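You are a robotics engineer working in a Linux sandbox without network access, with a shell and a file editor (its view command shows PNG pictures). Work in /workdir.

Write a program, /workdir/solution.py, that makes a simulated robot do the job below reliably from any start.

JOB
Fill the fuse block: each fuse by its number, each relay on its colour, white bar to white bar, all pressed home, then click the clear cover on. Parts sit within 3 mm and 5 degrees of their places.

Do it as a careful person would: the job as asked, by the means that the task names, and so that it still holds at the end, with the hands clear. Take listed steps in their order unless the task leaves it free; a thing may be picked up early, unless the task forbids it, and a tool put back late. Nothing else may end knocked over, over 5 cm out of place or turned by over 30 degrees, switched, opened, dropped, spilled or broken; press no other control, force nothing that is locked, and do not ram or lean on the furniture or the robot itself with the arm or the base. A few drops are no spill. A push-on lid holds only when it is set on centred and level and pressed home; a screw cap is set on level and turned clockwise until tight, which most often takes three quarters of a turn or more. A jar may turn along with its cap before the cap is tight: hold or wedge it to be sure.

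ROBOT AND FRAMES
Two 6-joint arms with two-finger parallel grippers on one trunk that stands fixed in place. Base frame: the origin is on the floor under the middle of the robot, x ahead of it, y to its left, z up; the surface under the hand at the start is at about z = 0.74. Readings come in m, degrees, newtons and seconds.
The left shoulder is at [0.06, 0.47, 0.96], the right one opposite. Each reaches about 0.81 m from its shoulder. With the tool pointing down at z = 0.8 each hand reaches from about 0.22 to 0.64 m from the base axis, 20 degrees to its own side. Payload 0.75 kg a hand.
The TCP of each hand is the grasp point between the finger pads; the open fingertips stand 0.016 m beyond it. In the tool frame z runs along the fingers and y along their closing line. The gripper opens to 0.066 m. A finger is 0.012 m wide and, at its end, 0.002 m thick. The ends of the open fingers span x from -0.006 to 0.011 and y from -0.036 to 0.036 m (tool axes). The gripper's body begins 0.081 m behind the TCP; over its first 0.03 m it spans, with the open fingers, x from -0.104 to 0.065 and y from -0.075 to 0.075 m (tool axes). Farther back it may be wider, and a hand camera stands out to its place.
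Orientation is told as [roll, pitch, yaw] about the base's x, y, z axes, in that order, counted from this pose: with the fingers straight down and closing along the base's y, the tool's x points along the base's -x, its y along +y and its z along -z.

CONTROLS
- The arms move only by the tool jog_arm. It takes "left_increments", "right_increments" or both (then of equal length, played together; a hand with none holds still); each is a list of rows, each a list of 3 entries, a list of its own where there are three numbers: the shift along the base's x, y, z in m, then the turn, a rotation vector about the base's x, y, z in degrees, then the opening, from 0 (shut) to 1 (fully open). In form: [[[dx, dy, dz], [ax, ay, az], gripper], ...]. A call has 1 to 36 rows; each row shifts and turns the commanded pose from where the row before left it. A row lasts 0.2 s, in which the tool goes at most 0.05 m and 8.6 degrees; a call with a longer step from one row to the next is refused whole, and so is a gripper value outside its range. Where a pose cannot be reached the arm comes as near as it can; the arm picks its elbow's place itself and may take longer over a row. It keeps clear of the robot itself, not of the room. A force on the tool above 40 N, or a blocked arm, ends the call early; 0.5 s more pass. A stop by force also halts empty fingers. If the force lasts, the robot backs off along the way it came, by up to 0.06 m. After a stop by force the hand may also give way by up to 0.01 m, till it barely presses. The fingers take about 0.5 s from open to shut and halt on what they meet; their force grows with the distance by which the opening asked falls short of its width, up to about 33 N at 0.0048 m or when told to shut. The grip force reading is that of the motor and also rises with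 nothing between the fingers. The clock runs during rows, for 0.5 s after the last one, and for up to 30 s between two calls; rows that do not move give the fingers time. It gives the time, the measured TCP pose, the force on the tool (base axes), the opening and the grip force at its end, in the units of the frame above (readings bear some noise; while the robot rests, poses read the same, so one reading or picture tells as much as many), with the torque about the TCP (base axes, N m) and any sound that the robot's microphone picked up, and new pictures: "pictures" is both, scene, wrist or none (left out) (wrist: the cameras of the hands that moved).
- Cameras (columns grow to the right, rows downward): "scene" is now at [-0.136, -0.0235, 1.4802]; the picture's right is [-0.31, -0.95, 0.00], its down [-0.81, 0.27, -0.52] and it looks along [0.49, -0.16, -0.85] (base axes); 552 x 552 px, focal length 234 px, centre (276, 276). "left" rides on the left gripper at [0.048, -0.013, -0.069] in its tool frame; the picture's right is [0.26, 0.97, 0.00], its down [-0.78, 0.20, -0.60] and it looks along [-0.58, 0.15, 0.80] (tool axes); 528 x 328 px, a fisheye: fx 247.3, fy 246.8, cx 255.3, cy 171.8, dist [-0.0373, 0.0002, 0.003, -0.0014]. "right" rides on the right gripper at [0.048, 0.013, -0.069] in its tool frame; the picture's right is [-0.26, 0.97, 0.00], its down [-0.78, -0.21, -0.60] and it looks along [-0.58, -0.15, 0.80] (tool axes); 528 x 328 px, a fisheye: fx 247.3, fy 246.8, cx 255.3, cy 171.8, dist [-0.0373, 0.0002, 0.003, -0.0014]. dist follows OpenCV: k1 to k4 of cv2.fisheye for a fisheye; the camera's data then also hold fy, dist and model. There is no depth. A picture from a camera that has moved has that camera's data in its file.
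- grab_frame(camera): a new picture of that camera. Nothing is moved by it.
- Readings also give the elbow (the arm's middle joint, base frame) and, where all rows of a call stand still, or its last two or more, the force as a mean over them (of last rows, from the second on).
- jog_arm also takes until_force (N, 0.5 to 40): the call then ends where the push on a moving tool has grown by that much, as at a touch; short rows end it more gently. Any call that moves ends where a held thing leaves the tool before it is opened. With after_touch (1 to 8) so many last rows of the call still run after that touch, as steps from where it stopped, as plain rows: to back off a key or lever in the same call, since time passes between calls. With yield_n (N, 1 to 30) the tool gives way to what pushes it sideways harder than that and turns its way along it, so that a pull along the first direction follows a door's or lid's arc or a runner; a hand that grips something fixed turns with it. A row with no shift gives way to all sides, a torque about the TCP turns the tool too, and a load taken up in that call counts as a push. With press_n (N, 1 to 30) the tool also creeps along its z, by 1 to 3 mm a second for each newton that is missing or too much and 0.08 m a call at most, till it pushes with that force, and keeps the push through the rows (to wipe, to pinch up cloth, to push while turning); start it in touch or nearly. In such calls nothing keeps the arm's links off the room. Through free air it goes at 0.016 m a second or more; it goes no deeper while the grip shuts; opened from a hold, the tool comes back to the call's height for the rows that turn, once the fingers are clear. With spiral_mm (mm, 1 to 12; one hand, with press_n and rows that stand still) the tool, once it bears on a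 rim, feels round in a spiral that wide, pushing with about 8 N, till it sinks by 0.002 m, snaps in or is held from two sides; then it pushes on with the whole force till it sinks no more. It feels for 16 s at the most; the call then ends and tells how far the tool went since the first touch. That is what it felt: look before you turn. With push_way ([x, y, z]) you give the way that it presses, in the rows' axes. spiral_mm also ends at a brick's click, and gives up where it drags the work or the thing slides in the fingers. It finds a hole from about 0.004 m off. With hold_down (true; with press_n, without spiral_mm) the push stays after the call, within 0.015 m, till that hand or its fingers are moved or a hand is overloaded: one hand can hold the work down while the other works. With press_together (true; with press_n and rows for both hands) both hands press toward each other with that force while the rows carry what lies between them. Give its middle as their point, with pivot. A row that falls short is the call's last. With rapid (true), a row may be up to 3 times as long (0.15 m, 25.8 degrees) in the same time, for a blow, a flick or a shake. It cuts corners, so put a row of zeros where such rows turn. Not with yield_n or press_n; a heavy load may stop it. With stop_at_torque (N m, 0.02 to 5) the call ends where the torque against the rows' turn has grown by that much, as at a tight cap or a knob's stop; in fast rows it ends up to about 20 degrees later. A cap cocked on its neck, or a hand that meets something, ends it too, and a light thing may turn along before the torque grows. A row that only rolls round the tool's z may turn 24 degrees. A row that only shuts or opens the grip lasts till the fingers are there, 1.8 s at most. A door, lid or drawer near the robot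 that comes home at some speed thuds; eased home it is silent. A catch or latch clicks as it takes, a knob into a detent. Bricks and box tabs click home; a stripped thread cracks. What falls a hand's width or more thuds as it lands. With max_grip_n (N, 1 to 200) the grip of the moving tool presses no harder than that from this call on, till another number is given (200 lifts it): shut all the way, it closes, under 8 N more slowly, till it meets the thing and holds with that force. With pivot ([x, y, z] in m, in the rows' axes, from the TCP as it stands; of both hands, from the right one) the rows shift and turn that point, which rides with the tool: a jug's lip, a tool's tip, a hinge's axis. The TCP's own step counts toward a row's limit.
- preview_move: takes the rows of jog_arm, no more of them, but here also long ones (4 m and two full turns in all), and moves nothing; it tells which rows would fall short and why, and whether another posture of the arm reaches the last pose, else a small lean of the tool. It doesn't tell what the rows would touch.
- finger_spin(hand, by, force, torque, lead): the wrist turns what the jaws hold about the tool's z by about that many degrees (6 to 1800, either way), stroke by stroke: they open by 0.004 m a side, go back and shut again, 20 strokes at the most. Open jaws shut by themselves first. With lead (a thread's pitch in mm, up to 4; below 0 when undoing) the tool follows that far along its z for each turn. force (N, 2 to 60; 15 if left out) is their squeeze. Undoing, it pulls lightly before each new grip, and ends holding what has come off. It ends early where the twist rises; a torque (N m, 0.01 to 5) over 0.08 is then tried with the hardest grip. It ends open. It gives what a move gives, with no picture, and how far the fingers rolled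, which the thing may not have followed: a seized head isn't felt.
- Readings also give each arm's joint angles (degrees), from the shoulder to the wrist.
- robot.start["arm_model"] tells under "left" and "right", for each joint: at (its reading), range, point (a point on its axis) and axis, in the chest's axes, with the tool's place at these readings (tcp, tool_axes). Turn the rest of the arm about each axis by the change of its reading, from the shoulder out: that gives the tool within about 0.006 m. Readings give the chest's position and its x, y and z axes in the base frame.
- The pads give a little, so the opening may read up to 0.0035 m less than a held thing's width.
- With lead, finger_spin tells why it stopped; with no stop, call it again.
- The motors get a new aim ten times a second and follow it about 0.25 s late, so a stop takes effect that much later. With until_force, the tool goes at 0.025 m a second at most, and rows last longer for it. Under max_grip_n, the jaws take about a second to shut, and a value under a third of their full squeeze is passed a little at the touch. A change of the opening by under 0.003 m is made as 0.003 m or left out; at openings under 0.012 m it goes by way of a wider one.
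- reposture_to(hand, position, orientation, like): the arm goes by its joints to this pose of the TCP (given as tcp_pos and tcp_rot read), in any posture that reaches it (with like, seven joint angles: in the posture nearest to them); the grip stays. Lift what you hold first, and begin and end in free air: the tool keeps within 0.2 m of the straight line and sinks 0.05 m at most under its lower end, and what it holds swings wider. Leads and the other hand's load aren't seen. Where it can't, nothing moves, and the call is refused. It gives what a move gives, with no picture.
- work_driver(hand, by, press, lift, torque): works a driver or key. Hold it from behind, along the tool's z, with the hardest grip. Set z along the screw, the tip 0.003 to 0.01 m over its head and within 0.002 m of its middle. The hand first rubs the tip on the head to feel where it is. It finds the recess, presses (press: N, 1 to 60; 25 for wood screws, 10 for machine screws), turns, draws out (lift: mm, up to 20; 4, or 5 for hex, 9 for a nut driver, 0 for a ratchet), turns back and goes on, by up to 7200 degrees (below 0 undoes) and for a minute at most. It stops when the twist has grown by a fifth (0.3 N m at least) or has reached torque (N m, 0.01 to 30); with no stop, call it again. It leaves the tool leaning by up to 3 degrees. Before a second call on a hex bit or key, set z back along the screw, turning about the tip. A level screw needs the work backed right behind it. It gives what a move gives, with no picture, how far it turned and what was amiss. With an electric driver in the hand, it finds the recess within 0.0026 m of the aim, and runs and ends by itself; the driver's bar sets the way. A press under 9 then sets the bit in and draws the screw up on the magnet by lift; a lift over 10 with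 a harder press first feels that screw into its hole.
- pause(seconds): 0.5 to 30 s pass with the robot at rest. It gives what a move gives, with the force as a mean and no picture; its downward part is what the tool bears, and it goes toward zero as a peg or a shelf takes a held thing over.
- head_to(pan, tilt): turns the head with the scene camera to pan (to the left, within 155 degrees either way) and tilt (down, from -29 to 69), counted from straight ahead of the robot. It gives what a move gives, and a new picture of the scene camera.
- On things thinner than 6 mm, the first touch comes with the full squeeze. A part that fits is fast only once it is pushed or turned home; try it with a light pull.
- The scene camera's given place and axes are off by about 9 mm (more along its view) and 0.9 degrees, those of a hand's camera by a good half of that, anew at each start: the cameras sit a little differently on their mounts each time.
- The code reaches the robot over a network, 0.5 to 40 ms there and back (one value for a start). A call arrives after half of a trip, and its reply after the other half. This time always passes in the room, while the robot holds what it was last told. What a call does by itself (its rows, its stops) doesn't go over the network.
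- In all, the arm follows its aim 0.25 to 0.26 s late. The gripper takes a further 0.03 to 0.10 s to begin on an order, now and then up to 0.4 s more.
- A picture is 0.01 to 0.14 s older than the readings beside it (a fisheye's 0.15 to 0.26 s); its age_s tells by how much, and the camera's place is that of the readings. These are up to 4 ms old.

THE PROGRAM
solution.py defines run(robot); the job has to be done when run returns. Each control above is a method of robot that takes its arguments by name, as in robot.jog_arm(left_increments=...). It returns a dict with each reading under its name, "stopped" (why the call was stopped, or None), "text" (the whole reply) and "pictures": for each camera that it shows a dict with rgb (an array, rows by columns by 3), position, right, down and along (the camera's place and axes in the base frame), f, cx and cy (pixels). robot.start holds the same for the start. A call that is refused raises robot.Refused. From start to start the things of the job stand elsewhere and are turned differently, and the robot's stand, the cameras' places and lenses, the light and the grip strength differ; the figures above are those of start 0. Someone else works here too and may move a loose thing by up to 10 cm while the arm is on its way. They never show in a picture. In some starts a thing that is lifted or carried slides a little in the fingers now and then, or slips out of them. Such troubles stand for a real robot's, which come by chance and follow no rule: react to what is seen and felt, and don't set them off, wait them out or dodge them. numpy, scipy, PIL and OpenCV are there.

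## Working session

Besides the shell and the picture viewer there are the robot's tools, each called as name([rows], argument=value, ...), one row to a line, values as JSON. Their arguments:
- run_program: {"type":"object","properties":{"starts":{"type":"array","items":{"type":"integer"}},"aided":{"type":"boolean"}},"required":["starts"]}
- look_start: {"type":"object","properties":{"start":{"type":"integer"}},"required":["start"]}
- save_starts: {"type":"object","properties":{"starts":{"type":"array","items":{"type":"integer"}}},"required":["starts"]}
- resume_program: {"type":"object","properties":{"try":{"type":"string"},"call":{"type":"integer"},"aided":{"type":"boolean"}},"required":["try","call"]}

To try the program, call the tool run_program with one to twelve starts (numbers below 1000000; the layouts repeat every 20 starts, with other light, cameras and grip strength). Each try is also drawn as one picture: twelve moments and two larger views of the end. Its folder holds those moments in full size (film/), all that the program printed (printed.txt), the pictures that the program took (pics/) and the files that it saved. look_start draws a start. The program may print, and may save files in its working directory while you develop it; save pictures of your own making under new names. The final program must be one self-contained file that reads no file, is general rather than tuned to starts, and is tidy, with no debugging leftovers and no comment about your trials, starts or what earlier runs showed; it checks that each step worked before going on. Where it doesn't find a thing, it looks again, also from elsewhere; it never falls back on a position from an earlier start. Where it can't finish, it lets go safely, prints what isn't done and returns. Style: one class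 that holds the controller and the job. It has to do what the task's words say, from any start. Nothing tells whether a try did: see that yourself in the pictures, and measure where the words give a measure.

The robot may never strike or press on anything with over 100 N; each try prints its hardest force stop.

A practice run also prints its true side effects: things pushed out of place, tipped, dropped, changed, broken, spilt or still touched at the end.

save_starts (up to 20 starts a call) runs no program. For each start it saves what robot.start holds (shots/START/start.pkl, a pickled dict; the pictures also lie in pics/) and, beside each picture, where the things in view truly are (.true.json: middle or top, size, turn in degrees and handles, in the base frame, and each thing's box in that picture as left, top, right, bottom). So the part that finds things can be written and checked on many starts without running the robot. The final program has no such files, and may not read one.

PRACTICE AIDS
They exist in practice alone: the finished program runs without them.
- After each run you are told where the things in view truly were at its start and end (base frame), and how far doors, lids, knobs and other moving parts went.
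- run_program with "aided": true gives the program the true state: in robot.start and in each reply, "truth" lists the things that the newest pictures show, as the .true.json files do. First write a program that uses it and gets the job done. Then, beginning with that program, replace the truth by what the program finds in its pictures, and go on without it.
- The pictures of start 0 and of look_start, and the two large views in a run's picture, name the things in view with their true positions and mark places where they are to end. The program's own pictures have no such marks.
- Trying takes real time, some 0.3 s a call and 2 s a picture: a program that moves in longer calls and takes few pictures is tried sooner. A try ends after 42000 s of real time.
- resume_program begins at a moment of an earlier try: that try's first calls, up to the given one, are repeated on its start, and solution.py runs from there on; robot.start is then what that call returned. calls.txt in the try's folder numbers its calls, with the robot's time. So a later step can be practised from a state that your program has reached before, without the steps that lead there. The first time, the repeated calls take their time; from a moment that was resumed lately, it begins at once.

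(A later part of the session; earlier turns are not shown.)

View /workdir/runs/047_start269/film.png

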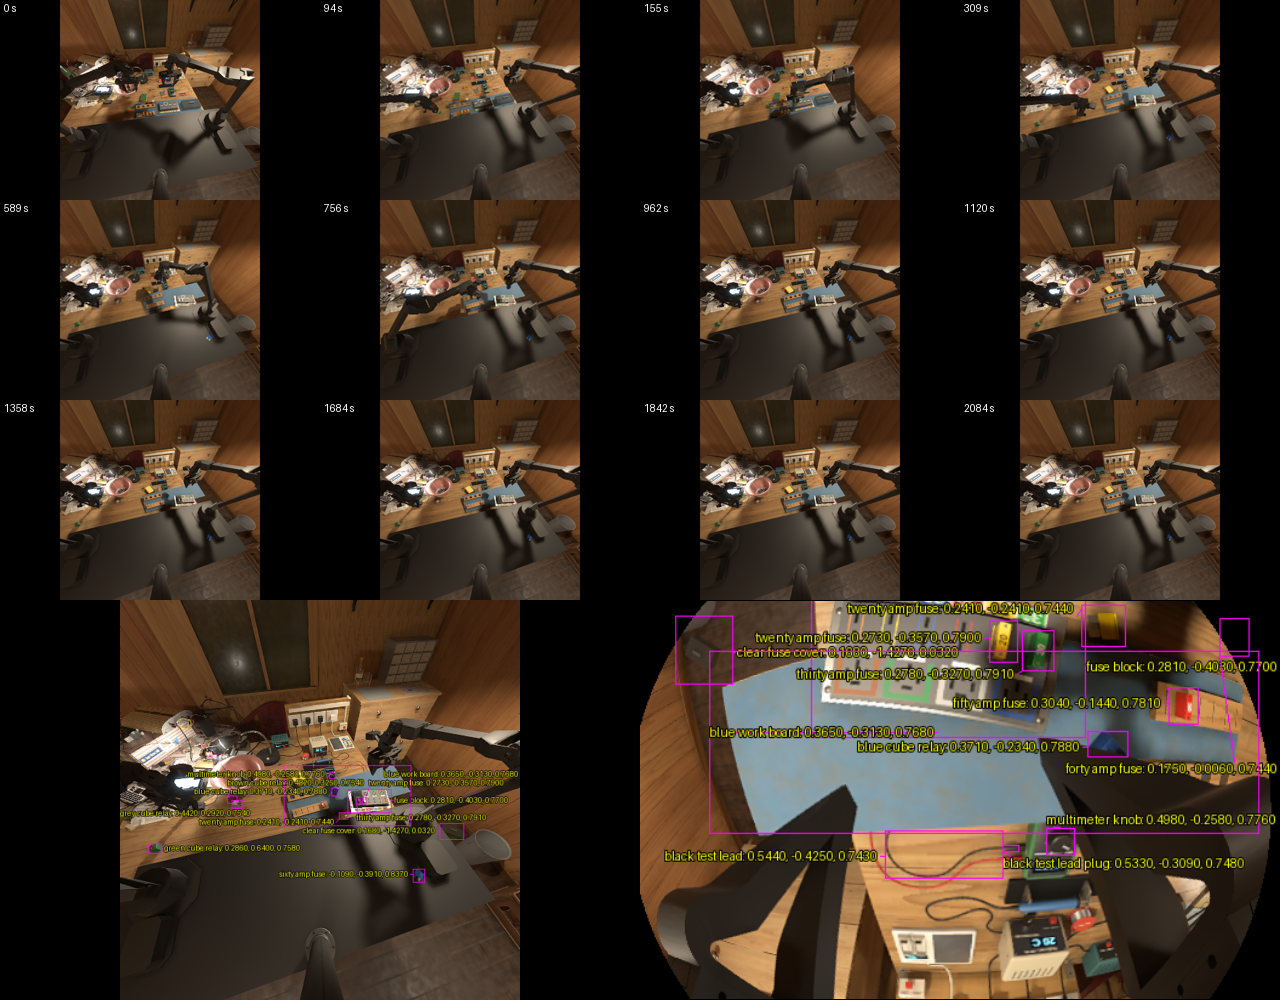

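```bash
cd /workdir/runs/047_start269; ls; ls pics | wc -l; wc calls.txt; head -c 1500 calls.txt; echo; grep -n -i "stop" calls.txt | cut -c1-300 | head -20
```

```text
calls.txt
film
film.png
pics
printed.txt
solution.py
778
  982  3928 20274 calls.txt
1 1.7 s reposture_to
2 3.3 s reposture_to
3 4.4 s head_to
4 7.1 s jog_arm
5 7.8 s jog_arm
6 11.1 s jog_arm
7 11.8 s jog_arm
8 14.9 s jog_arm
9 15.7 s jog_arm
10 21.8 s jog_arm
11 22.5 s jog_arm
12 25.2 s jog_arm
13 26.0 s jog_arm
14 28.9 s jog_arm
15 29.6 s jog_arm
16 32.9 s jog_arm
17 33.6 s jog_arm
18 39.8 s jog_arm
19 42.9 s jog_arm
20 43.6 s jog_arm
21 46.5 s jog_arm
22 47.2 s jog_arm
23 49.9 s jog_arm
24 50.6 s jog_arm
25 54.7 s jog_arm
26 55.4 s jog_arm
27 59.8 s jog_arm
28 60.5 s jog_arm
29 65.2 s jog_arm
30 65.9 s jog_arm
31 68.2 s jog_arm
32 69.0 s jog_arm
33 75.3 s jog_arm
34 76.0 s jog_arm
35 88.6 s jog_arm
36 89.3 s jog_arm
37 94.0 s jog_arm
38 94.8 s jog_arm
39 99.3 s jog_arm
40 100.0 s jog_arm
41 103.6 s jog_arm
42 104.3 s jog_arm
43 105.3 s jog_arm
44 106.6 s jog_arm
45 107.3 s jog_arm
46 108.0 s jog_arm
47 108.7 s jog_arm
48 110.2 s jog_arm
49 110.9 s jog_arm
50 111.6 s jog_arm
51 112.3 s jog_arm
52 113.0 s jog_arm
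53 114.9 s jog_arm
54 115.7 s jog_arm
55 116.4 s jog_arm
56 120.9 s jog_arm
57 121.6 s jog_arm
58 124.6 s jog_arm
59 126.5 s jog_arm
60 127.2 s jog_arm
61 129.1 s jog_arm
62 129.8 s jog_arm
63 131.2 s jog_arm
64 131.9 s jog_arm
65 132.8 s jog_arm
66 134.1 s jog_arm
67 135.0 s jog_arm
68 135.7 s jog_arm
69 136.4 s jog_arm
70 137.1 s jog_arm
71 138.0 s jog_arm
72 138.9 s jog_arm
73 141.1 s jog_arm
74 146.8 s jog_arm
75 150.1 s jog_arm
76 150.8 s jog_arm
77 152.0 s jog_arm
78 152.7 s jog_arm
79 153.4 s jog_arm
80 154.2 s jog_arm
81 154.9 s jog_arm
82 1
```

```bash
cd /workdir/runs/047_start269 && ls film; awk '$2>150 && $2<330' calls.txt | awk '{printf "%s:%s:%s  ",$1,$2,substr($4,1,3)}'; echo; ls pics | grep png | head -90 | tr '\n' ' '; cat pics/$(ls pics | grep json | sed -n 30p) | head -c 600
```

```text
00_0s.png
01_94s.png
02_155s.png
03_309s.png
04_589s.png
05_756s.png
06_962s.png
07_1120s.png
08_1358s.png
09_1684s.png
10_1842s.png
11_2084s.png
75:150.1:jog  76:150.8:jog  77:152.0:jog  78:152.7:jog  79:153.4:jog  80:154.2:jog  81:154.9:jog  82:156.0:jog  83:157.1:jog  84:158.2:jog  85:159.3:jog  86:160.4:jog  87:161.5:jog  88:162.7:jog  89:164.3:jog  90:166.6:jog  91:167.5:jog  92:173.1:jog  93:173.8:jog  94:174.8:jog  95:176.1:jog  96:176.8:jog  97:177.7:jog  98:178.4:jog  99:179.4:jog  100:180.3:jog  101:181.1:jog  102:181.8:jog  103:182.5:jog  104:184.4:jog  105:185.1:jog  106:185.8:jog  107:192.2:jog  108:192.9:jog  109:194.1:jog  110:194.8:jog  111:195.5:jog  112:196.2:jog  113:197.3:jog  114:198.4:jog  115:199.6:jog  116:207.1:jog  117:208.2:jog  118:209.3:jog  119:210.4:jog  120:211.5:jog  121:213.3:jog  122:215.6:jog  123:216.5:jog  124:218.5:jog  125:219.2:jog  126:220.2:jog  127:221.5:jog  128:222.2:jog  129:222.9:jog  130:223.6:jog  131:224.3:jog  132:225.0:jog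  133:225.9:jog  134:227.9:jog  135:228.6:rep  136:229.3:rep  137:232.8:jog  138:239.0:jog  139:239.7:jog  140:244.2:jog  141:244.9:jog  142:249.4:jog  143:250.2:jog  144:253.2:jog  145:253.9:jog  146:258.2:jog  147:258.9:jog  148:263.7:jog  149:264.4:jog  150:265.2:rep  151:266.0:jog  152:266.7:rep  153:275.5:jog  154:276.2:jog  155:277.0:rep  156:277.7:jog  157:278.4:rep  158:282.9:jog  159:283.6:jog  160:288.2:jog  161:288.9:jog  162:293.4:jog  163:294.1:jog  164:297.6:jog  165:298.3:jog  166:303.0:jog  167:303.7:jog  168:308.5:jog  169:309.2:jog  170:310.1:rep  171:310.8:jog  172:311.5:rep  173:315.3:jog  174:318.6:jog  175:319.3:jog  176:320.1:jog  177:320.8:rep  178:321.6:rep  179:324.9:jog  180:325.6:jog  181:329.3:jog  
000_left.png 000_right.png 000_scene.png 003_scene.png 005_right.png 008_right.png 010_right.png 013_right.png 015_right.png 018_right.png 020_right.png 024_left.png 027_left.png 029_left.png 032_left.png 035_left.png 038_left.png 040_left.png 043_left.png 046_left.png 049_left.png 052_left.png 054_left.png 068_left.png 069_left.png 072_left.png 075_right.png 078_right.png 080_right.png 094_right.png 096_right.png 1000_left.png 1004_scene.png 1006_right.png 1008_right.png 1010_right.png 1012_right.png 1014_right.png 1016_right.png 1018_right.png 1021_left.png 1023_left.png 1025_left.png 1027_left.png 1029_left.png 1031_left.png 1033_left.png 1035_left.png 114_right.png 127_right.png 128_right.png 131_right.png 133_right.png 150_right.png 165_left.png 167_left.png 170_left.png 172_left.png 174_left.png 177_left.png 182_left.png 188_left.png 190_left.png 193_left.png 195_left.png 197_left.png 199_left.png 206_right.png 211_right.png 214_right.png 216_right.png 218_right.png 221_right.png 223_right.png 228_right.png 235_left.png 237_left.png 239_left.png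 242_left.png 244_left.png 246_left.png 252_left.png 254_left.png 256_left.png 258_left.png 260_left.png 263_left.png 265_left.png 281_left.png 282_left.png {"position": [0.2416, -0.0752, 0.9333], "right": [0.235, 0.972, 0.0053], "down": [0.779, -0.1917, 0.597], "along": [0.5812, -0.1361, -0.8023], "f": 247.3, "cx": 255.3, "cy": 171.8, "fy": 246.8, "dist": [-0.0373, 0.0002, 0.003, -0.0014], "model": "fisheye", "age_s": 0.195}
```

```bash
cd /workdir && cat mont.py | head -30; cat trial.py; cat driver.py; cat lg.sh; wc -l src/*
```

```text
import cv2,numpy as np,sys,os
def mont(files,out,cols=2,scale=1.0,crop=None,gamma=1.0):
    ims=[]
    for f in files:
        im=cv2.imread(f) if isinstance(f,str) else f
        if crop: im=im[crop[1]:crop[3],crop[0]:crop[2]]
        if gamma!=1: im=(255*(im/255.)**gamma).astype(np.uint8)
        im=cv2.resize(im,None,fx=scale,fy=scale,interpolation=cv2.INTER_CUBIC)
        if isinstance(f,str): cv2.putText(im,os.path.basename(f)[:-4],(3,14),0,0.5,(255,255,255),1)
        ims.append(im)
    H=max(i.shape[0] for i in ims);W=max(i.shape[1] for i in ims)
    ims=[cv2.copyMakeBorder(i,0,H-i.shape[0],0,W-i.shape[1],0) for i in ims]
    while len(ims)%cols: ims.append(np.zeros_like(ims[0]))
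    cv2.imwrite(out,np.vstack([np.hstack(ims[i:i+cols]) for i in range(0,len(ims),cols)]))
if __name__=='__main__':
    d=sys.argv[1]; mont([f'{d}/pics/{n}.png' for n in sys.argv[4:]],'v/m.png',int(sys.argv[2]),float(sys.argv[3]))
"""Dev wrapper round the job: logs, pickles the state before each step, saves overlay crops."""
import sys,pickle,time,os,traceback
import job as J
from job import *
from dev import *
from t_fit import show
LOG=None
def log(*a):
    global LOG
    if LOG is None: LOG=open('log.txt','w')
    print(*a,file=LOG,flush=True)
def d6(A,B):
    v=untwist(inverse(A)@B); return '%s %s'%(np.round(v[:3]/MM,1),np.round(v[3:]/DEG,1))
class LogSpy(Spy):
    def __getattr__(s,name):
        def call(**kw):
            r=getattr(s._r,name)(**kw); s.n+=1; pickle.dump((name,kw,{k:v for k,v in r.items() if k not in('pictures','truth')}),s.f); s.f.flush()
            if r.get('truth'): s.truth=r['truth']
            odd=[l for l in r.get('text','').split('\n') if l.strip() and not l.startswith(PLAIN) and 'picture' not in l[:40]]
            odd=[l for l in odd if 'heard: snap' not in l]
            if odd: log('   [%d]'%s.n,' | '.join(odd)[:260])
            return r
        return call
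    truth=[]
_refit=J.refit
CUR=None
def refit(views,part,T,axis,spreads,screens,wide=False):
    view=views[-1]; U,sc=_refit(views,part,T,axis,spreads,screens,wide); n=CUR.robot.n; who=sys._getframe(1).f_code.co_name
    log('   refit',n,who,'sc %.2f'%sc,d6(T,U),CUR.true_of(part,U),'was',CUR.true_of(part,T)[4:].replace('tilt','t'))
    os.makedirs('crops',exist_ok=True); im=show(view,part.kind,U,200,.034); cv2.putText(im,'%d %s %.2f'%(n,who[:7],sc),(2,12),0,.45,(255,255,255)); cv2.imwrite('crops/%04d.png'%n,im)
    pickle.dump(([Record(**{**vars(v),'maps':{}}) for v in views],part,T,axis,spreads,screens,who,[t for k,t in true_parts(CUR.robot.truth) if k==part.name]),open('crops/%04d.pkl'%n,'wb'))
    return U,sc
J.refit=refit
class Trial(FuseBlockJob):
    basin=BASIN_ABOUT; cover_away=False; cover_stand=None; gains={'left':1,'right':1}
    stop_after=999
    def true_of(s,part,T):
        c=carry(T,[0,0,-SHAPE[part.kind].pin_length/2]); ts=[t for n,t in true_parts(s.robot.truth) if n==part.name]
        if not ts: return ''
        t=min(ts,key=lambda t:length(c-t['centre'])); return 'err %s tilt %.0f/%d'%(np.round((c-t['centre'])/MM,1),np.arccos(min(1,T[2,2]))/DEG,t['tilt'])
    def step(s):
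        global CUR; CUR=s
        s.nsteps=getattr(s,'nsteps',0)+1
        if s.nsteps>s.stop_after: s.setbacks=999; return
        r=s.robot; s.robot=None; pickle.dump(s,open('st_%04d.pkl'%r.n,'wb')); s.robot=r
        try: super().step()
        except Exception as e: log('!!',r.n,repr(e)); raise
    def plan(s,part):
        from t_plan import describe
        g=super().plan(part); log('  plan',part.name,np.round(part.pose[:3,3]/MM),'lead %.2f'%part.lead,s.true_of(part,part.pose),'NONE' if g is None else '%s %s c%.1f lean%.0f sz%.0f+%.0f roll%d bite%.0f'%(g.hand[0],'direct' if g.serves==g.hand else 'LAY',g.cost,angle(-(part.pose@g.tool)[:3,2],Z)/DEG,g.size*1000,(g.opening-g.size)*1000,g.roll,g.bite*1000)); return g
    def plan_drag(s,part):
        d=super().plan_drag(part); log('  plan_drag','NONE' if d is None else '%s open %.0f lean %.0f c%.1f way %s'%(d[0].hand,d[0].opening/MM,angle(-d[0].tool[:3,2],Z)/DEG,d[0].cost,np.round(d[1]/MM))); return d
    def take(s,hand,T,size,bite):
        try: super().take(hand,T,size,bite)
        finally: log('   take',s.robot.n,d6(T,s.tool(hand)),'w %.1f'%(s.width(hand)/MM),'F',s.force(hand))
    def force(s,hand): return np.array(s.reply[hand+'_contact_force'])
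    def follow_block(s,views,*a):
        view=views[0]; B=s.place['block']; e=view.eye; super().follow_block(views,*a); log('   block',d6(inverse(e)@B,inverse(view.eye)@s.place['block']),'share %.2f'%s.share['block'])
    def calibrate(s,*a,**k):
        s.share=super().calibrate(*a,**k); return s.share
    def feed(s,hand,T,way):
        n=s.robot.n; r=super().feed(hand,T,way); log('   feed',s.robot.n,'n%d'%(s.robot.n-n),d6(T,s.tool(hand))); return r
    def find_parts(s,views,missing,around=None):
        super().find_parts(views,missing,around)
        for p in missing: log('   found',p.name,'NONE' if p.pose is None else '%s lead %.2f %s'%(np.round(p.pose[:3,3]/MM),p.lead,s.true_of(p,p.pose)))
        os.makedirs('finds',exist_ok=True); pickle.dump(([Record(**{**vars(v),'maps':{}}) for v in views],[p.number for p in missing],around,s.robot.truth),open('finds/%04d.pkl'%s.robot.n,'wb'))
    def bear(s,hand,home,force,circle=()):
        r=super().bear(hand,home,force,circle); H=s.held[hand].hold if s.held[hand] else np.eye(4); v=untwist(s.tool(hand)@inverse(home)); p=(s.tool(hand)@H)[:3,3]-(home@H)[:3,3]
        log('   bear',s.robot.n,force,'%.1f'%(np.abs(circle).max()*220) if len(circle) else '',np.round(p/MM,1),np.round(v[3:]/DEG,1),'F',np.round(s.force(hand)),'CLICK' if r[1] else ''); return r
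    def feel_in(s,hand,home,depth):
        h=s.held[hand]
        if h.part and h.part.kind=='relay': log('   bars',np.round(h.bars*100))
        return super().feel_in(hand,home,depth)
    def fit_cover(s,views,Ts,*a):
        U,sc=super().fit_cover(views,Ts,*a); T=Ts[0]; t=[t for t in s.robot.truth if 'cover' in t['name']]; n=s.robot.n
        log('   cover',n,'sc %.2f'%sc,d6(T,U),'err %s yaw %.1f/%s'%(np.round((carry(U,[0,0,-.016])-t[0]['centre'])/MM,1),np.arctan2(U[1,0],U[0,0])/DEG,t[0]['yaw']) if t else '')
        os.makedirs('covers',exist_ok=True); pickle.dump(([Record(**{**vars(v),'maps':{}}) for v in views],T,U,a,s.solids()),open('covers/%04d.pkl'%n,'wb'))
        return U,sc
def _wrap(name):
    def f(s,*a,**k):
        log('%s %d t=%.0f'%(name,s.robot.n,s.reply.get('time',0)),*[x.name if hasattr(x,'name') else x for x in a if hasattr(x,'name') or isinstance(x,str)])
        return getattr(FuseBlockJob,name)(s,*a,**k)
    setattr(Trial,name,f)
for n in ('survey','inspect','pick','drag','examine','lay','hand_over','insert','check_seats','close_cover','press_again'):
    if hasattr(FuseBlockJob,n): _wrap(n)
def go(robot,state=None):
    spy=LogSpy(robot)
    try:
        if state:
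            s=pickle.load(open('/workdir/runs/'+state,'rb')); s.robot=spy; spy.n=int(state[-8:-4]); s.reply=robot.start; s.nsteps=0; s.setbacks=0
            for h in s.held.values():
                if h and not hasattr(h,'spare'): h.spare=SPARE; h.name=h.part.name
            keep=s.reposture; n=[2]
            def skip(h,T):
                n[0]-=1
                if n[0]<0: keep(h,T)
            s.reposture=skip; Trial.__getstate__=lambda s:{k:v for k,v in vars(s).items() if k!='reposture'}
        else: s=Trial(spy)
        s.run(); print('end t=%.0f calls %d cpu %.0f'%(s.reply['time'],spy.n,time.process_time()))
    except Exception: print(traceback.format_exc()[-900:])
import sys; sys.path.insert(0,'/workdir')
import trial
def run(robot):
    trial.go(robot)
#!/bin/sh
# compact log: lg.sh RUN [from-line] [count]
sed -e 's/the commanded pose now lies on the row.s line, as far along as the tool got//; s/the force on the tool changed by as much as was asked/touch/; s/the commanded pose is now the measured one//; s/  */ /g; s/\[ /[/g; s/ \]/]/g; s/check_hold/hold/' runs/$1/log.txt | tail -n +${2:-1} | head -${3:-60} | cut -c1-${4:-230}
   218 src/1_geometry.py
    92 src/2_things.py
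   299 src/3_vision.py
   249 src/4_parts.py
   412 src/5_control.py
   621 src/6_job.py
     4 src/7_end.py
  1895 total
```

```bash
cd /workdir && python3 mont.py runs/047_start269 3 0.8 078_right 080_right 094_right 096_right 114_right 127_right 128_right 131_right 133_right 150_right 165_left 167_left
```

```text
(no output)
```

View /workdir/v/m.png

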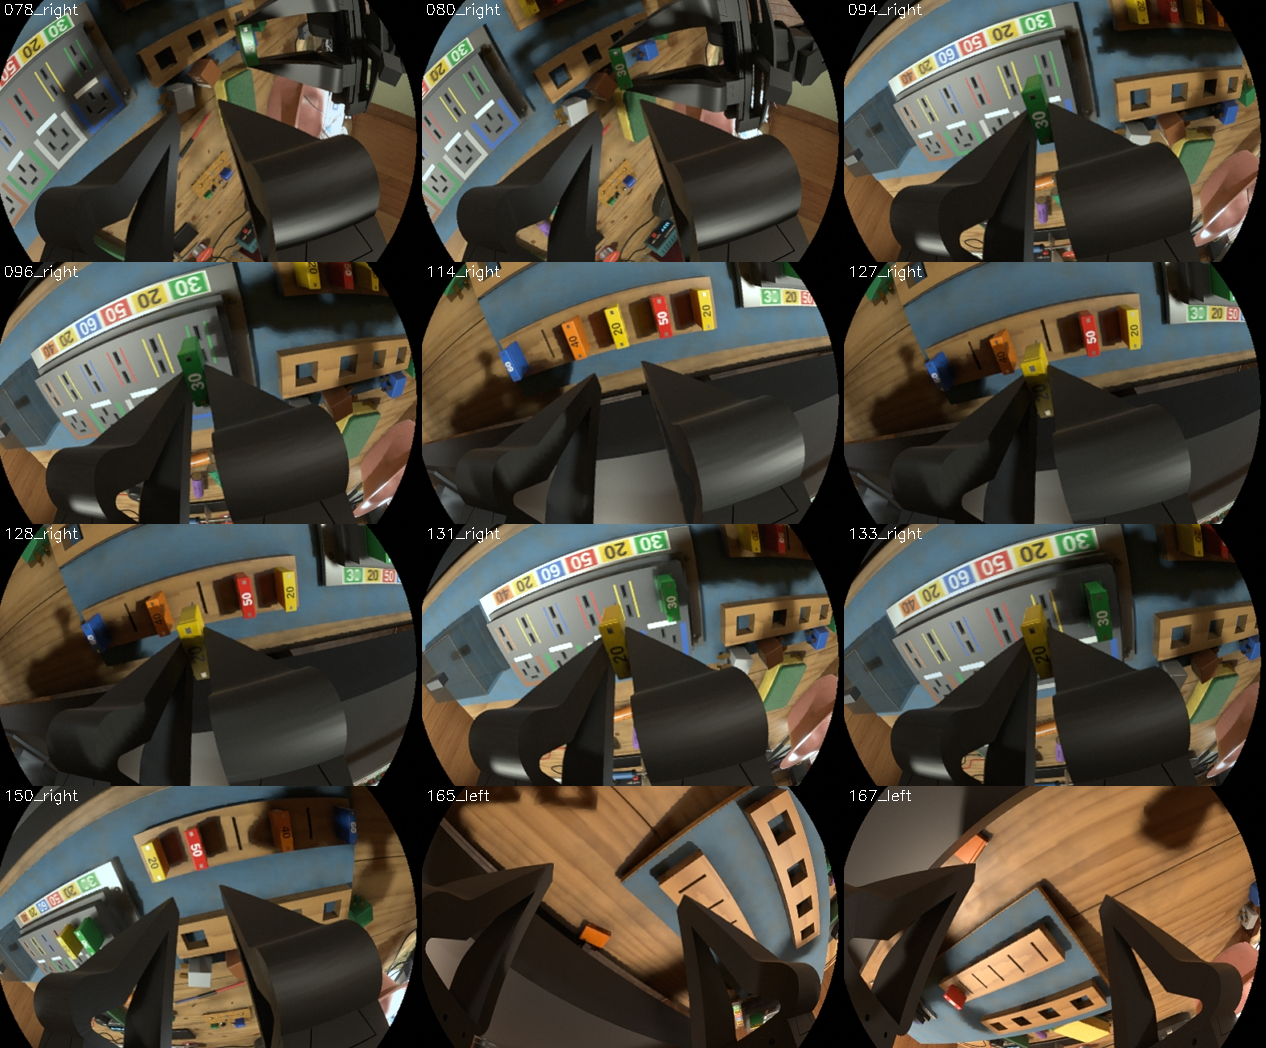

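```bash
cd /workdir && cat src/5_control.py
```

```text
# ------------------------------------------------------------------------------------------------------------- the job

SAFE_LEVEL = .835  # nothing on the board reaches this high, but for the cover once it is off its stand
HOVER = .05  # how far before a grasp the hand lines up
LAST_LOOK = shift([-.012, 0, -.055])  # where it stops to look before that
SPARE = .008  # how far the fingers open to let a thing go
DRAG_WIDTH, DRAG_HOVER = .007, .07
PUSHES = 14, 18, 23, 28, 34, 42  # newtons with which a thing is pressed home, in turn
PARKED = {'left': pose(spin(Z * -30 * DEG) @ DOWN, (.29, .36, .97)),
          'right': pose(spin(Z * 15 * DEG) @ DOWN, (.31, -.40, .97))}
# A part is handed over with its top turned up and toward the right arm, and its x toward the left hand's fingertips.
ACROSS = unit(np.array([.12, 1, 0]))
MEETING = pose(np.c_[-unit(Z + ACROSS), np.cross(ACROSS, Z), unit(Z - ACROSS)], (.33, 0, .87))
FROM_THE_TOP = gripping(-Z, -X, np.zeros(3))
# Swings of the joints: a spiral of the fingertips that grows to a millimetre, and a twisting to and fro.
SPIRAL = np.array([(.2 + .8 * t) * MM / .22 * np.array([0, 0, 0, np.cos(8 * np.pi * t), np.sin(8 * np.pi * t), 0])
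                   for t in np.arange(1, 33) / 32])
WIGGLE = np.array([[0, 0, 0, 0, 0, turn * DEG] for turn in (-8, -8, 0, 8, 8, 0) * 5])
MOST_STEPS, MOST_SETBACKS = 200, 30
ARM_SPREAD = np.r_[np.array([1, 1.5, 1.5, 2, 2.5, 2.5]) * DEG, [4 * MM] * 3, [.6 * DEG] * 3]
VIEW_SPREAD = np.diag(np.r_[[.35 * MM] * 3, [.12 * DEG] * 3] ** 2)

# Looks as (x, y on the board in mm, side of the camera round the board's z, slant, distance), in degrees and mm.
SURVEY = {'right': [(0, 0, -90, 20, 230), (-20, 10, -10, 35, 190), (0, 10, 70, 20, 210), (170, 0, -130, 25, 240),
                    (-160, -20, -90, 25, 210), (-150, 90, -30, 35, 210), (-130, 110, 50, 25, 210)],
          'left': [(-170, 0, -90, 20, 230), (-200, 80, -150, 35, 210), (-270, -30, 150, 25, 210),
                   (-290, 60, -90, 25, 220), (-340, 70, 170, 35, 210), (-390, -30, -60, 15, 220),
                   (-400, 70, -100, 30, 220), (-390, 10, 70, 30, 210)]}
BLOCK_LOOKS = [(0, 0, -90, 25, 200), (-30, 0, 0, 40, 180), (0, 10, 80, 30, 200), (30, 0, -160, 35, 180)]
COVER_LOOKS = [(0, 0, side, 25, 250) for side in (-90, -170, 10, 80)]
WIDE_SURVEY = {'right': [(x, y, side, 25, 240) for x in (-200, -70, 70, 220) for y, side in ((-60, 0), (170, -80))],
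               'left': [(x, y, side, 25, 240) for x in (-560, -470, -340, -220)
                        for y, side in ((-50, 180), (150, -90))]}


class FuseBlockJob:
    """Drives the two arms and does the job. A step that fails raises RuntimeError with the reason."""

    def __init__(self, robot):
        self.robot, self.reply = robot, robot.start
        self.aim = {hand: self.told(hand) for hand in SIDE}
        self.grip = {hand: 1. for hand in SIDE}
        self.bias = {hand: np.zeros(6) for hand in SIDE}  # learnt part of the gap between the joints' aims and angles
        self.offset = {hand: np.zeros(6) for hand in SIDE}  # true joint angles less their readings
        self.mount = {hand: camera_mount(hand) for hand in SIDE}
        self.gains = {hand: 1 for hand in SIDE}  # the cameras' white balance
        self.place = {'board': None, 'block': None}
        self.doubt = np.diag(np.r_[ARM_SPREAD, ARM_SPREAD, np.ones(12)] ** 2)  # of offsets, mounts and places
        self.edges = {'board': BOARD_EDGES, 'block': block_edges([None] * len(SOCKETS))}
        self.parts, self.bad_places, self.basin = [], [], BASIN_ABOUT
        self.held = {hand: None for hand in SIDE}
        self.surveyed = self.covered = self.cover_away = False
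        self.cover_stand = None  # the cover's first pose, in the board's frame
        self.setbacks = 0

    # ------------------------------------------------------------------------------------------------------- the arms

    def told(self, hand):
        turn = Rotation.from_euler('xyz', self.reply[hand + '_tcp_rot'], degrees=True).as_matrix()
        return pose(turn @ DOWN, self.reply[hand + '_tcp_pos'])

    def solve(self, hand, T):
        """The joint angles for a pose, or for the nearest one toward the shoulder."""
        inward = unit((shoulder(hand) - T[:3, 3] + .2 * T[:3, 2]))
        for back in np.arange(0, .05, .001):
            q = joints(hand, shift(inward * back) @ T)
            if q is not None:
                return q
        raise RuntimeError(f'the {hand} arm does not reach there')

    def under_basin(self, points, flare=0):
        """Whether any of some points lies under the basin's rim, or within a wall that flares up to that rim."""
        at = carry(inverse(self.place['board']), points) - self.basin
        return ((at[:, 2] < 2 * MM) & (length(at[:, :2]) < BASIN_RADIUS + 2 * MM + flare * at[:, 2])).any()

    def leeway(self, hand, T, points):
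        """How far the joints stay from their ends at a tool pose; below zero if some points meet the base or basin."""
        q = joints(hand, T)
        if q is None:
            return -1
        both = np.array([q, q - self.offset[hand]])
        if self.under_basin(carry(T, points), BASIN_FLARE) or gap(carry(T, points), [BASE_PLATE]).min() < .008 \
                or gap(carry(forward(hand, both[1]), points), [BASE_GUARD]).min() < 0:
            return -1
        return min((both - JOINT_RANGE[0]).min(), (JOINT_RANGE[1] - both).min(), (q[2] - 25 * DEG) / 2)

    def angles(self, hand):
        return self.solve(hand, self.told(hand))

    def tool(self, hand):
        return forward(hand, self.angles(hand) + self.offset[hand])

    def width(self, hand):
        return self.reply[hand + '_grip_width']

    def reposture(self, hand, T):
        """Goes to a pose in free air, which also makes the arm's aim known."""
        turn = Rotation.from_matrix(T[:3, :3] @ DOWN).as_euler('xyz', degrees=True)
        self.reply = self.robot.reposture_to(hand=hand, position=T[:3, 3].tolist(), orientation=turn.tolist())
        self.aim[hand] = self.told(hand) if self.reply['stopped'] else T

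    def send(self, hand, aims, still=0, pictures='none'):
        """Plays the rows that lead through some aims; gives the reason of a stop, or None."""
        rows = []
        for T in aims:
            step, turn = T[:3, 3] - self.aim[hand][:3, 3], rotvec(T[:3, :3] @ self.aim[hand][:3, :3].T) / DEG
            count = int(max(length(step) / .049, length(turn) / 8.5)) + 1
            rows += [[(step / count).tolist(), (turn / count).tolist(), self.grip[hand]]] * count
            self.aim[hand] = T
        rows += [[[0, 0, 0], [0, 0, 0], self.grip[hand]]] * still
        for k in range(0, len(rows), 36):
            self.reply = self.robot.jog_arm(**{hand + '_increments': rows[k:k + 36]}, pictures=pictures)
            if 'out of reach' in self.reply['text']:
                self.aim[hand] = self.told(hand)
                raise RuntimeError(f'the {hand} arm does not reach there')
            if self.reply['stopped']:
                self.aim[hand] = self.told(hand)
                return self.reply['stopped']
        return None

    def lead(self, hand, q, way):
        """The aim that brings the joints to q against gravity and their friction, when they move this way."""
        T, screws = chain(hand, q)
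        lever = (screws[:3] + np.cross(screws[3:].T, T[:3, 3] - .1 * T[:3, 2]).T)[2]
        sag = np.array([.05, 2.55 * lever[1], 1.85 * lever[2], 0, .05, 0])
        friction = np.array([.27, 1.6 * abs(lever[1]), .45, .15, .13, .22])
        return forward(hand, q + self.bias[hand] + (sag + friction * np.clip(way, -1, 1)) * DEG)

    def learn(self, hand, goal, moved_joints):
        self.bias[hand] += .4 * moved_joints * np.clip(goal - self.angles(hand), -.6 * DEG, .6 * DEG)

    def through(self, hand, poses):
        """Sends the tool through true poses; gives the reason of a stop, or None."""
        path = [self.angles(hand)] + [self.solve(hand, T) - self.offset[hand] for T in poses]
        ways = [(q - path[max(k - 5, 0)]) / (.1 * DEG) for k, q in enumerate(path)]
        stop = self.send(hand, [self.lead(hand, q, way) for q, way in zip(path[1:], ways[1:])])
        self.learn(hand, path[-1], (np.abs(ways[-1]) > 1) & (not stop))
        return stop

    def glide(self, hand, T, step=.01):
        """Moves the tool along a straight line."""
        start = self.tool(hand)
        way, turn = T[:3, 3] - start[:3, 3], rotvec(T[:3, :3] @ start[:3, :3].T)
        count = int(max(length(way) / step, length(turn) / (6 * DEG))) + 1
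        self.through(hand, [pose(spin(turn * t) @ start[:3, :3], start[:3, 3] + way * t)
                            for t in np.arange(1, count + 1) / count])

    def feed(self, hand, T, way):
        """Moves the tool to a pose in short steps along a way, till something stops it; gives how much is left."""
        def left():
            return (T[:3, 3] - self.tool(hand)[:3, 3]) @ way

        for back in np.linspace(left(), 0, int(abs(left()) / (4.5 * MM)) + 2)[1:]:
            for _ in range(2):
                self.glide(hand, shift(-back * way) @ T)
                if left() < back + (3 if back else 1.5) * MM:
                    break
            else:
                break
        return left()

    def bulk(self, hand):
        """Points on the hand and on what it holds, in the tool frame."""
        held, points = self.held[hand], hand_points(OPEN * self.grip[hand])
        return np.vstack([points, carry(held.hold, held.points)]) if held else points

    def safe_level(self):
        return SAFE_LEVEL + .05 * (self.cover_away and not self.held['right'])

    def lift_to_safety(self, hand, T):
        """The pose above T at which the hand and what it holds clear everything."""
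        return shift(Z * max(0, self.safe_level() - carry(T, self.bulk(hand))[:, 2].min())) @ T

    def travel(self, hand, T):
        """Moves the tool up, over everything and down to a pose."""
        start, end = self.lift_to_safety(hand, self.tool(hand)), self.lift_to_safety(hand, T)
        first, last = self.solve(hand, start), self.solve(hand, end)
        count = int(max(np.abs(last - first).max() / (7.5 * DEG), length(end[:3, 3] - start[:3, 3]) / .035)) + 1
        path = [start]
        for t in np.arange(1, count + 1) / count:
            over = forward(hand, first + (last - first) * t)
            over[2, 3] = start[2, 3] + (end[2, 3] - start[2, 3]) * t
            path.append(self.lift_to_safety(hand, over))
        if end[2, 3] > T[2, 3] + .005:
            path += [end] + [shift(Z * (end[2, 3] - T[2, 3]) * t) @ T for t in (.6, .25, 0)]
        stop = self.through(hand, path + [T])
        if stop or length(self.tool(hand)[:3, 3] - T[:3, 3]) > .025:
            raise RuntimeError(f'the {hand} arm did not get through: {stop}')

    def settle(self, hand, T, within):
        """Works the joints through their friction till the tool stands at a pose."""
        goal = self.solve(hand, T) - self.offset[hand]
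        for _ in range(5):
            off = untwist(inverse(T) @ self.tool(hand))
            if length(off[:3] * [1, 1, .5]) < within and length(off[3:]) < DEG:
                return
            wrong = goal - self.angles(hand)
            moving = np.abs(wrong) > np.array([.07, .07, .07, .2, .15, .3]) * DEG
            aim = np.where(moving, self.solve(hand, self.lead(hand, goal, np.sign(wrong))),
                           self.solve(hand, self.aim[hand]))
            stop = self.send(hand, [forward(hand, aim)])
            if stop:
                raise RuntimeError(f'the {hand} arm was stopped: {stop}')
            self.learn(hand, goal, moving)

    def fingers(self, hand, width):
        self.grip[hand] = min(1., width / OPEN)
        self.send(hand, [], still=1)

    def park(self, hand):
        if length(self.tool(hand)[:3, 3] - PARKED[hand][:3, 3]) > .04:
            self.travel(hand, PARKED[hand])

    # --------------------------------------------------------------------------------------------------------- seeing

    def look(self, hand):
        """A view from a hand's camera, taken at rest."""
        for _ in range(4):
            before = self.told(hand)
            self.send(hand, [], still=1, pictures='wrist')
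            change = untwist(inverse(before) @ self.told(hand))
            if length(change[:3]) < 1.5 * MM and length(change[3:]) < .5 * DEG:
                break
        view = make_view(self.reply['pictures'][hand], hand, self.width(hand))
        view.q, view.gains = self.angles(hand) if view.q is None else view.q, self.gains[hand]
        self.update_eye(view)
        return view

    def update_eye(self, view):
        view.eye = forward(view.hand, view.q + self.offset[view.hand]) @ self.mount[view.hand]
        mask_fingers(view, self.mount[view.hand])

    def floor(self):
        return moved(self.place['board'], [TABLE, BOARD])

    def solids(self, without=None):
        """The boxes of all that stands on the table."""
        boxes = moved(self.place['board'], RACKS)
        if self.place['block'] is not None:
            boxes += moved(self.place['block'], BLOCK)
        for part in self.parts:
            if part is not without and part.seated:
                boxes += moved(self.socket(part), SHAPE[part.kind].boxes[:1])
            elif part is not without and part.pose is not None:
                boxes += moved(part.pose, SHAPE[part.kind].boxes)
        return boxes

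    def socket(self, part):
        _, x, y = SOCKETS[part.number]
        return self.place['block'] @ shift([x * MM, y * MM, SHAPE[part.kind].half[2] + .2 * MM])

    def viewpoint(self, hand, target, side, slant, distance):
        """The tool pose that shows a target above the fingertips from one side; None if the arm cannot go there."""
        R = spin(Z * (side - 180) * DEG) @ spin(Y * (28 - slant) * DEG) @ DOWN
        lens = self.mount[hand][:3, 3]
        T = pose(R, target - R @ (lens + unit(TIP - lens) * distance))
        points = carry(T, self.bulk(hand))
        free = points[:, 2].min() > self.safe_level() - .04 and gap(points, self.solids() + [BASE_PLATE]).min() > .018 \
            and gap(points, moved(self.place['board'], [BEYOND])).min() > 0
        return T if free and self.leeway(hand, T, self.bulk(hand)) > 6 * DEG else None

    def sweep(self, looks, about=np.zeros(3)):
        """Takes each of the looks, or the nearest that the arm can take, at places counted from a point on the board.

        After each setback they are taken from a somewhat different side.
        """
        views, board = [], self.place['board']
        yaw = np.arctan2(board[1, 0], board[0, 0]) / DEG + (0, 20, -20)[self.setbacks % 3]
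        changes = sorted(((turn, lean, back) for turn in range(-75, 76, 15) for lean in (-10, 0, 10, 20, 30)
                          for back in (0, 30, 60)), key=lambda c: abs(c[0]) / 15 + abs(c[1]) / 7 + c[2] / 25)
        for hand, rows in looks.items():
            self.park(OTHER[hand])
            self.grip[hand] = 0. if self.held[hand] else 1.
            for x, y, side, slant, distance in rows:
                target = carry(board, about + [x * MM, y * MM, .01])
                poses = (self.viewpoint(hand, target, yaw + side + turn, slant + lean, (distance + back) * MM)
                         for turn, lean, back in changes)
                T = next((T for T in poses if T is not None), None)
                if T is not None and self.attempt(self.travel, hand, T):
                    views.append(self.look(hand))
        return views

    def loosen(self, name, sideways, upward, yaw):
        """Allows that the board or the block has moved by so many millimetres and degrees."""
        k = 24 + 6 * list(self.place).index(name)
        self.doubt[k:k + 6, k:k + 6] += np.diag(np.square([sideways * MM, sideways * MM, upward * MM, 0, 0, yaw * DEG]))

    def guess(self, name, T, sideways, yaw):
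        """Starts the place of the board or the block anew."""
        k = 24 + 6 * list(self.place).index(name)
        self.place[name], self.doubt[k:k + 6], self.doubt[:, k:k + 6] = T, 0, 0
        self.doubt[k + 3, k + 3] = self.doubt[k + 4, k + 4] = (.05 * DEG) ** 2
        self.loosen(name, sideways, .2, yaw)

    def calibrate(self, views, names, reaches, keep=True):
        """Fits the arms' offsets, the cameras' mounts and the things' places to the edges in some views.

        Gives for each thing the share of its edges in sight that were found.
        """
        prior, total = np.linalg.inv(self.doubt), np.zeros(36)
        screens = [BASE_PLATE] + self.solids()[len(RACKS):]
        for reach in reaches:
            H, b, tally = prior.copy(), -prior @ total, {name: np.array([0, 30]) for name in names}
            for view, name in ((view, name) for view in views for name in names):
                back = inverse(self.place[name])
                if name == 'block' and length(carry(back, view.eye[:3, 3])) > .3:
                    continue
                held = self.held[view.hand]
                boxes = moved(view.eye @ inverse(self.mount[view.hand]) @ held.hold, held.boxes) if held else []
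                moves, offset, count = trace(view, self.place[name], self.edges[name], reach, screens + boxes,
                                             name == 'board')
                tally[name] += (np.abs(offset) < 1.2).sum(), count
                if len(offset) < 15:
                    continue
                weight = 1 / (1 + (offset / (.35 * reach)) ** 2) ** 2 / (.5 * reach) ** 2
                firm, from_camera = moves.T @ (moves * weight[:, None]), adjoint(back @ view.eye)
                soft = np.linalg.inv(np.eye(6) + firm @ from_camera @ VIEW_SPREAD @ from_camera.T)
                A, k, j = np.zeros((6, 36)), 12 * list(SIDE).index(view.hand), 24 + 6 * list(self.place).index(name)
                A[:, k:k + 6] = -adjoint(back) @ chain(view.hand, view.q + self.offset[view.hand])[1]
                A[:, k + 6:k + 12], A[:, j:j + 6] = -from_camera, np.eye(6)
                H, b = H + A.T @ soft @ firm @ A, b + A.T @ soft @ moves.T @ (weight * offset)
            step = np.linalg.solve(H, b)
            total += step
            for hand, change in zip(SIDE, step[:24].reshape(2, 12)):
                self.offset[hand] = self.offset[hand] + change[:6]
                self.mount[hand] = self.mount[hand] @ twist(change[6:])
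            for name, change in zip(self.place, step[24:].reshape(2, 6)):
                if self.place[name] is not None:
                    self.place[name] = self.place[name] @ twist(change)
            for view in views:
                self.update_eye(view)
        if keep:
            self.doubt = np.linalg.inv(H)
        return {name: found / count for name, (found, count) in tally.items()}

    def survey(self):
        """Finds the board, the block and the parts, and calibrates the arms on the way."""
        for hand in SIDE:
            self.park(hand)
        scene = make_view(self.robot.head_to(pan=-15, tilt=55)['pictures']['scene'])
        before = inverse(self.place['board']) @ self.place['block'] if self.parts else None
        self.place['board'] = scan_board([scene], BOARD_SEARCH, range(-30, 31, 2))
        views = self.sweep(SURVEY)
        for reaches in ((26, 22, 18, 14, 10, 7, 5, 4, 3), (10, 7, 5, 4, 3)):
            self.guess('board', scan_board(views, self.place['board'], range(-4, 5)), 20, 3)
            share = self.calibrate(views, ['board'], reaches, keep=False)['board']
        if share < .3:
            raise RuntimeError('the work board is not found')
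        above = self.place['board'] @ shift(Z * BLOCK_HEIGHT)
        near = [view for view in views if view.hand == 'right' and length(view.eye[:3, 3] - above[:3, 3]) < .35]
        for T in ([] if before is None else [self.place['board'] @ before]) + [None]:
            self.guess('block', scan_block(near, above, .26) if T is None else T, 3, 2)
            if self.calibrate(views, ['board', 'block'], (5, 4, 3), keep=False)['block'] > .45:
                break
        if not self.parts:
            colours = read_colours(near, self.place['block'])
            self.edges['block'] = block_edges([MARKS[kind][colour] for (kind, _, _), colour in zip(SOCKETS, colours)])
            self.parts = [Record(number=k, kind=SOCKETS[k][0], colour=colour, name=f'{colour} {SOCKETS[k][0]}',
                                 pose=None, lead=0, least=.55, decoys=[], failed=[], inserted=False, seated=False,
                                 checked=False) for k, colour in enumerate(colours)]
        if self.calibrate(views, ['board', 'block'], (3, 2, 2))['block'] < .25:
            raise RuntimeError('the fuse block is not found')
        self.gains = {hand: colour_gains([v for v in views if v.hand == hand], self.place['board']) for hand in SIDE}
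        for view in views:
            view.gains = self.gains[view.hand]
        self.find_basin([view for view in views if view.hand == 'left'])
        loose = [part for part in self.parts[::-1]
                 if not part.seated and not any(held and held.part is part for held in self.held.values())]
        self.find_parts(views, loose)
        missing = [part for part in loose if part.pose is None]
        if missing:
            self.find_parts(views + self.sweep(WIDE_SURVEY), missing)
        for part in missing:
            if part.pose is None:
                part.decoys, part.least = [], .47
                part.pose = self.socket(part) if part.inserted else None
        self.surveyed = True

    def find_basin(self, views):
        about = BASIN_ABOUT + lattice(range(-30, 31, 10), range(-16, 17, 8), [0]).reshape(-1, 3) * MM
        R, rim = np.tile(np.eye(3), (len(about), 1, 1)), by_edges(BASIN_EDGES, None, [])
        firm = stiffness(R[:, 2], 10, .3, .05, .05)
        _, p, score = fit(views, R, carry(self.place['board'], about), firm, (5, 4, 3, 2), rim)
        self.basin = self.on_board(shift(p[score.argmax()]))

    def find_parts(self, views, missing, around=None):
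        """Looks in some views for parts: all over the bench, or round one point."""
        rim, levels = carry(self.place['board'], self.basin + BASIN_EDGES.at), [-5, 4, 14, 24, 33, 44]
        for view in views:
            cv2.fillPoly(view.clear, [sight(view, rim).round().astype(np.int32)], 0)
        grid = lattice(np.arange(-620, 340, 4), np.arange(-125, 250, 4), levels) * MM
        if around is not None:
            grid = lattice(*[np.arange(-132, 133, 4)] * 2, levels) * MM
            grid += carry(inverse(self.place['board']), around) * [1, 1, 0]
        spots = painted_spots(views, carry(self.place['board'], grid), {part.colour for part in missing})
        for part in missing:
            part.pose = None
        for part in missing:
            solids, best, tried = self.solids(part), part.least, 0
            for point in sorted(spots[part.colour], key=lambda p: around is not None and length(p - around) > .02):
                chosen = best_views(views, point, 6)
                if len(chosen) < 2 or gap(point, solids[len(RACKS):]) < 1 * MM:
                    continue
                T, score, lead = fit_part(chosen, part, point, self.place['board'], solids)
                score -= .3 * (around is None and any(length(T[:3, 3] - p) < .015 for p in part.decoys))
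                if score > best and gap(T[:3, 3], solids) > 2 * MM:
                    best, part.pose, part.lead = score, T, lead
                tried += 1
                if tried == 8 or best > .8:
                    break
```

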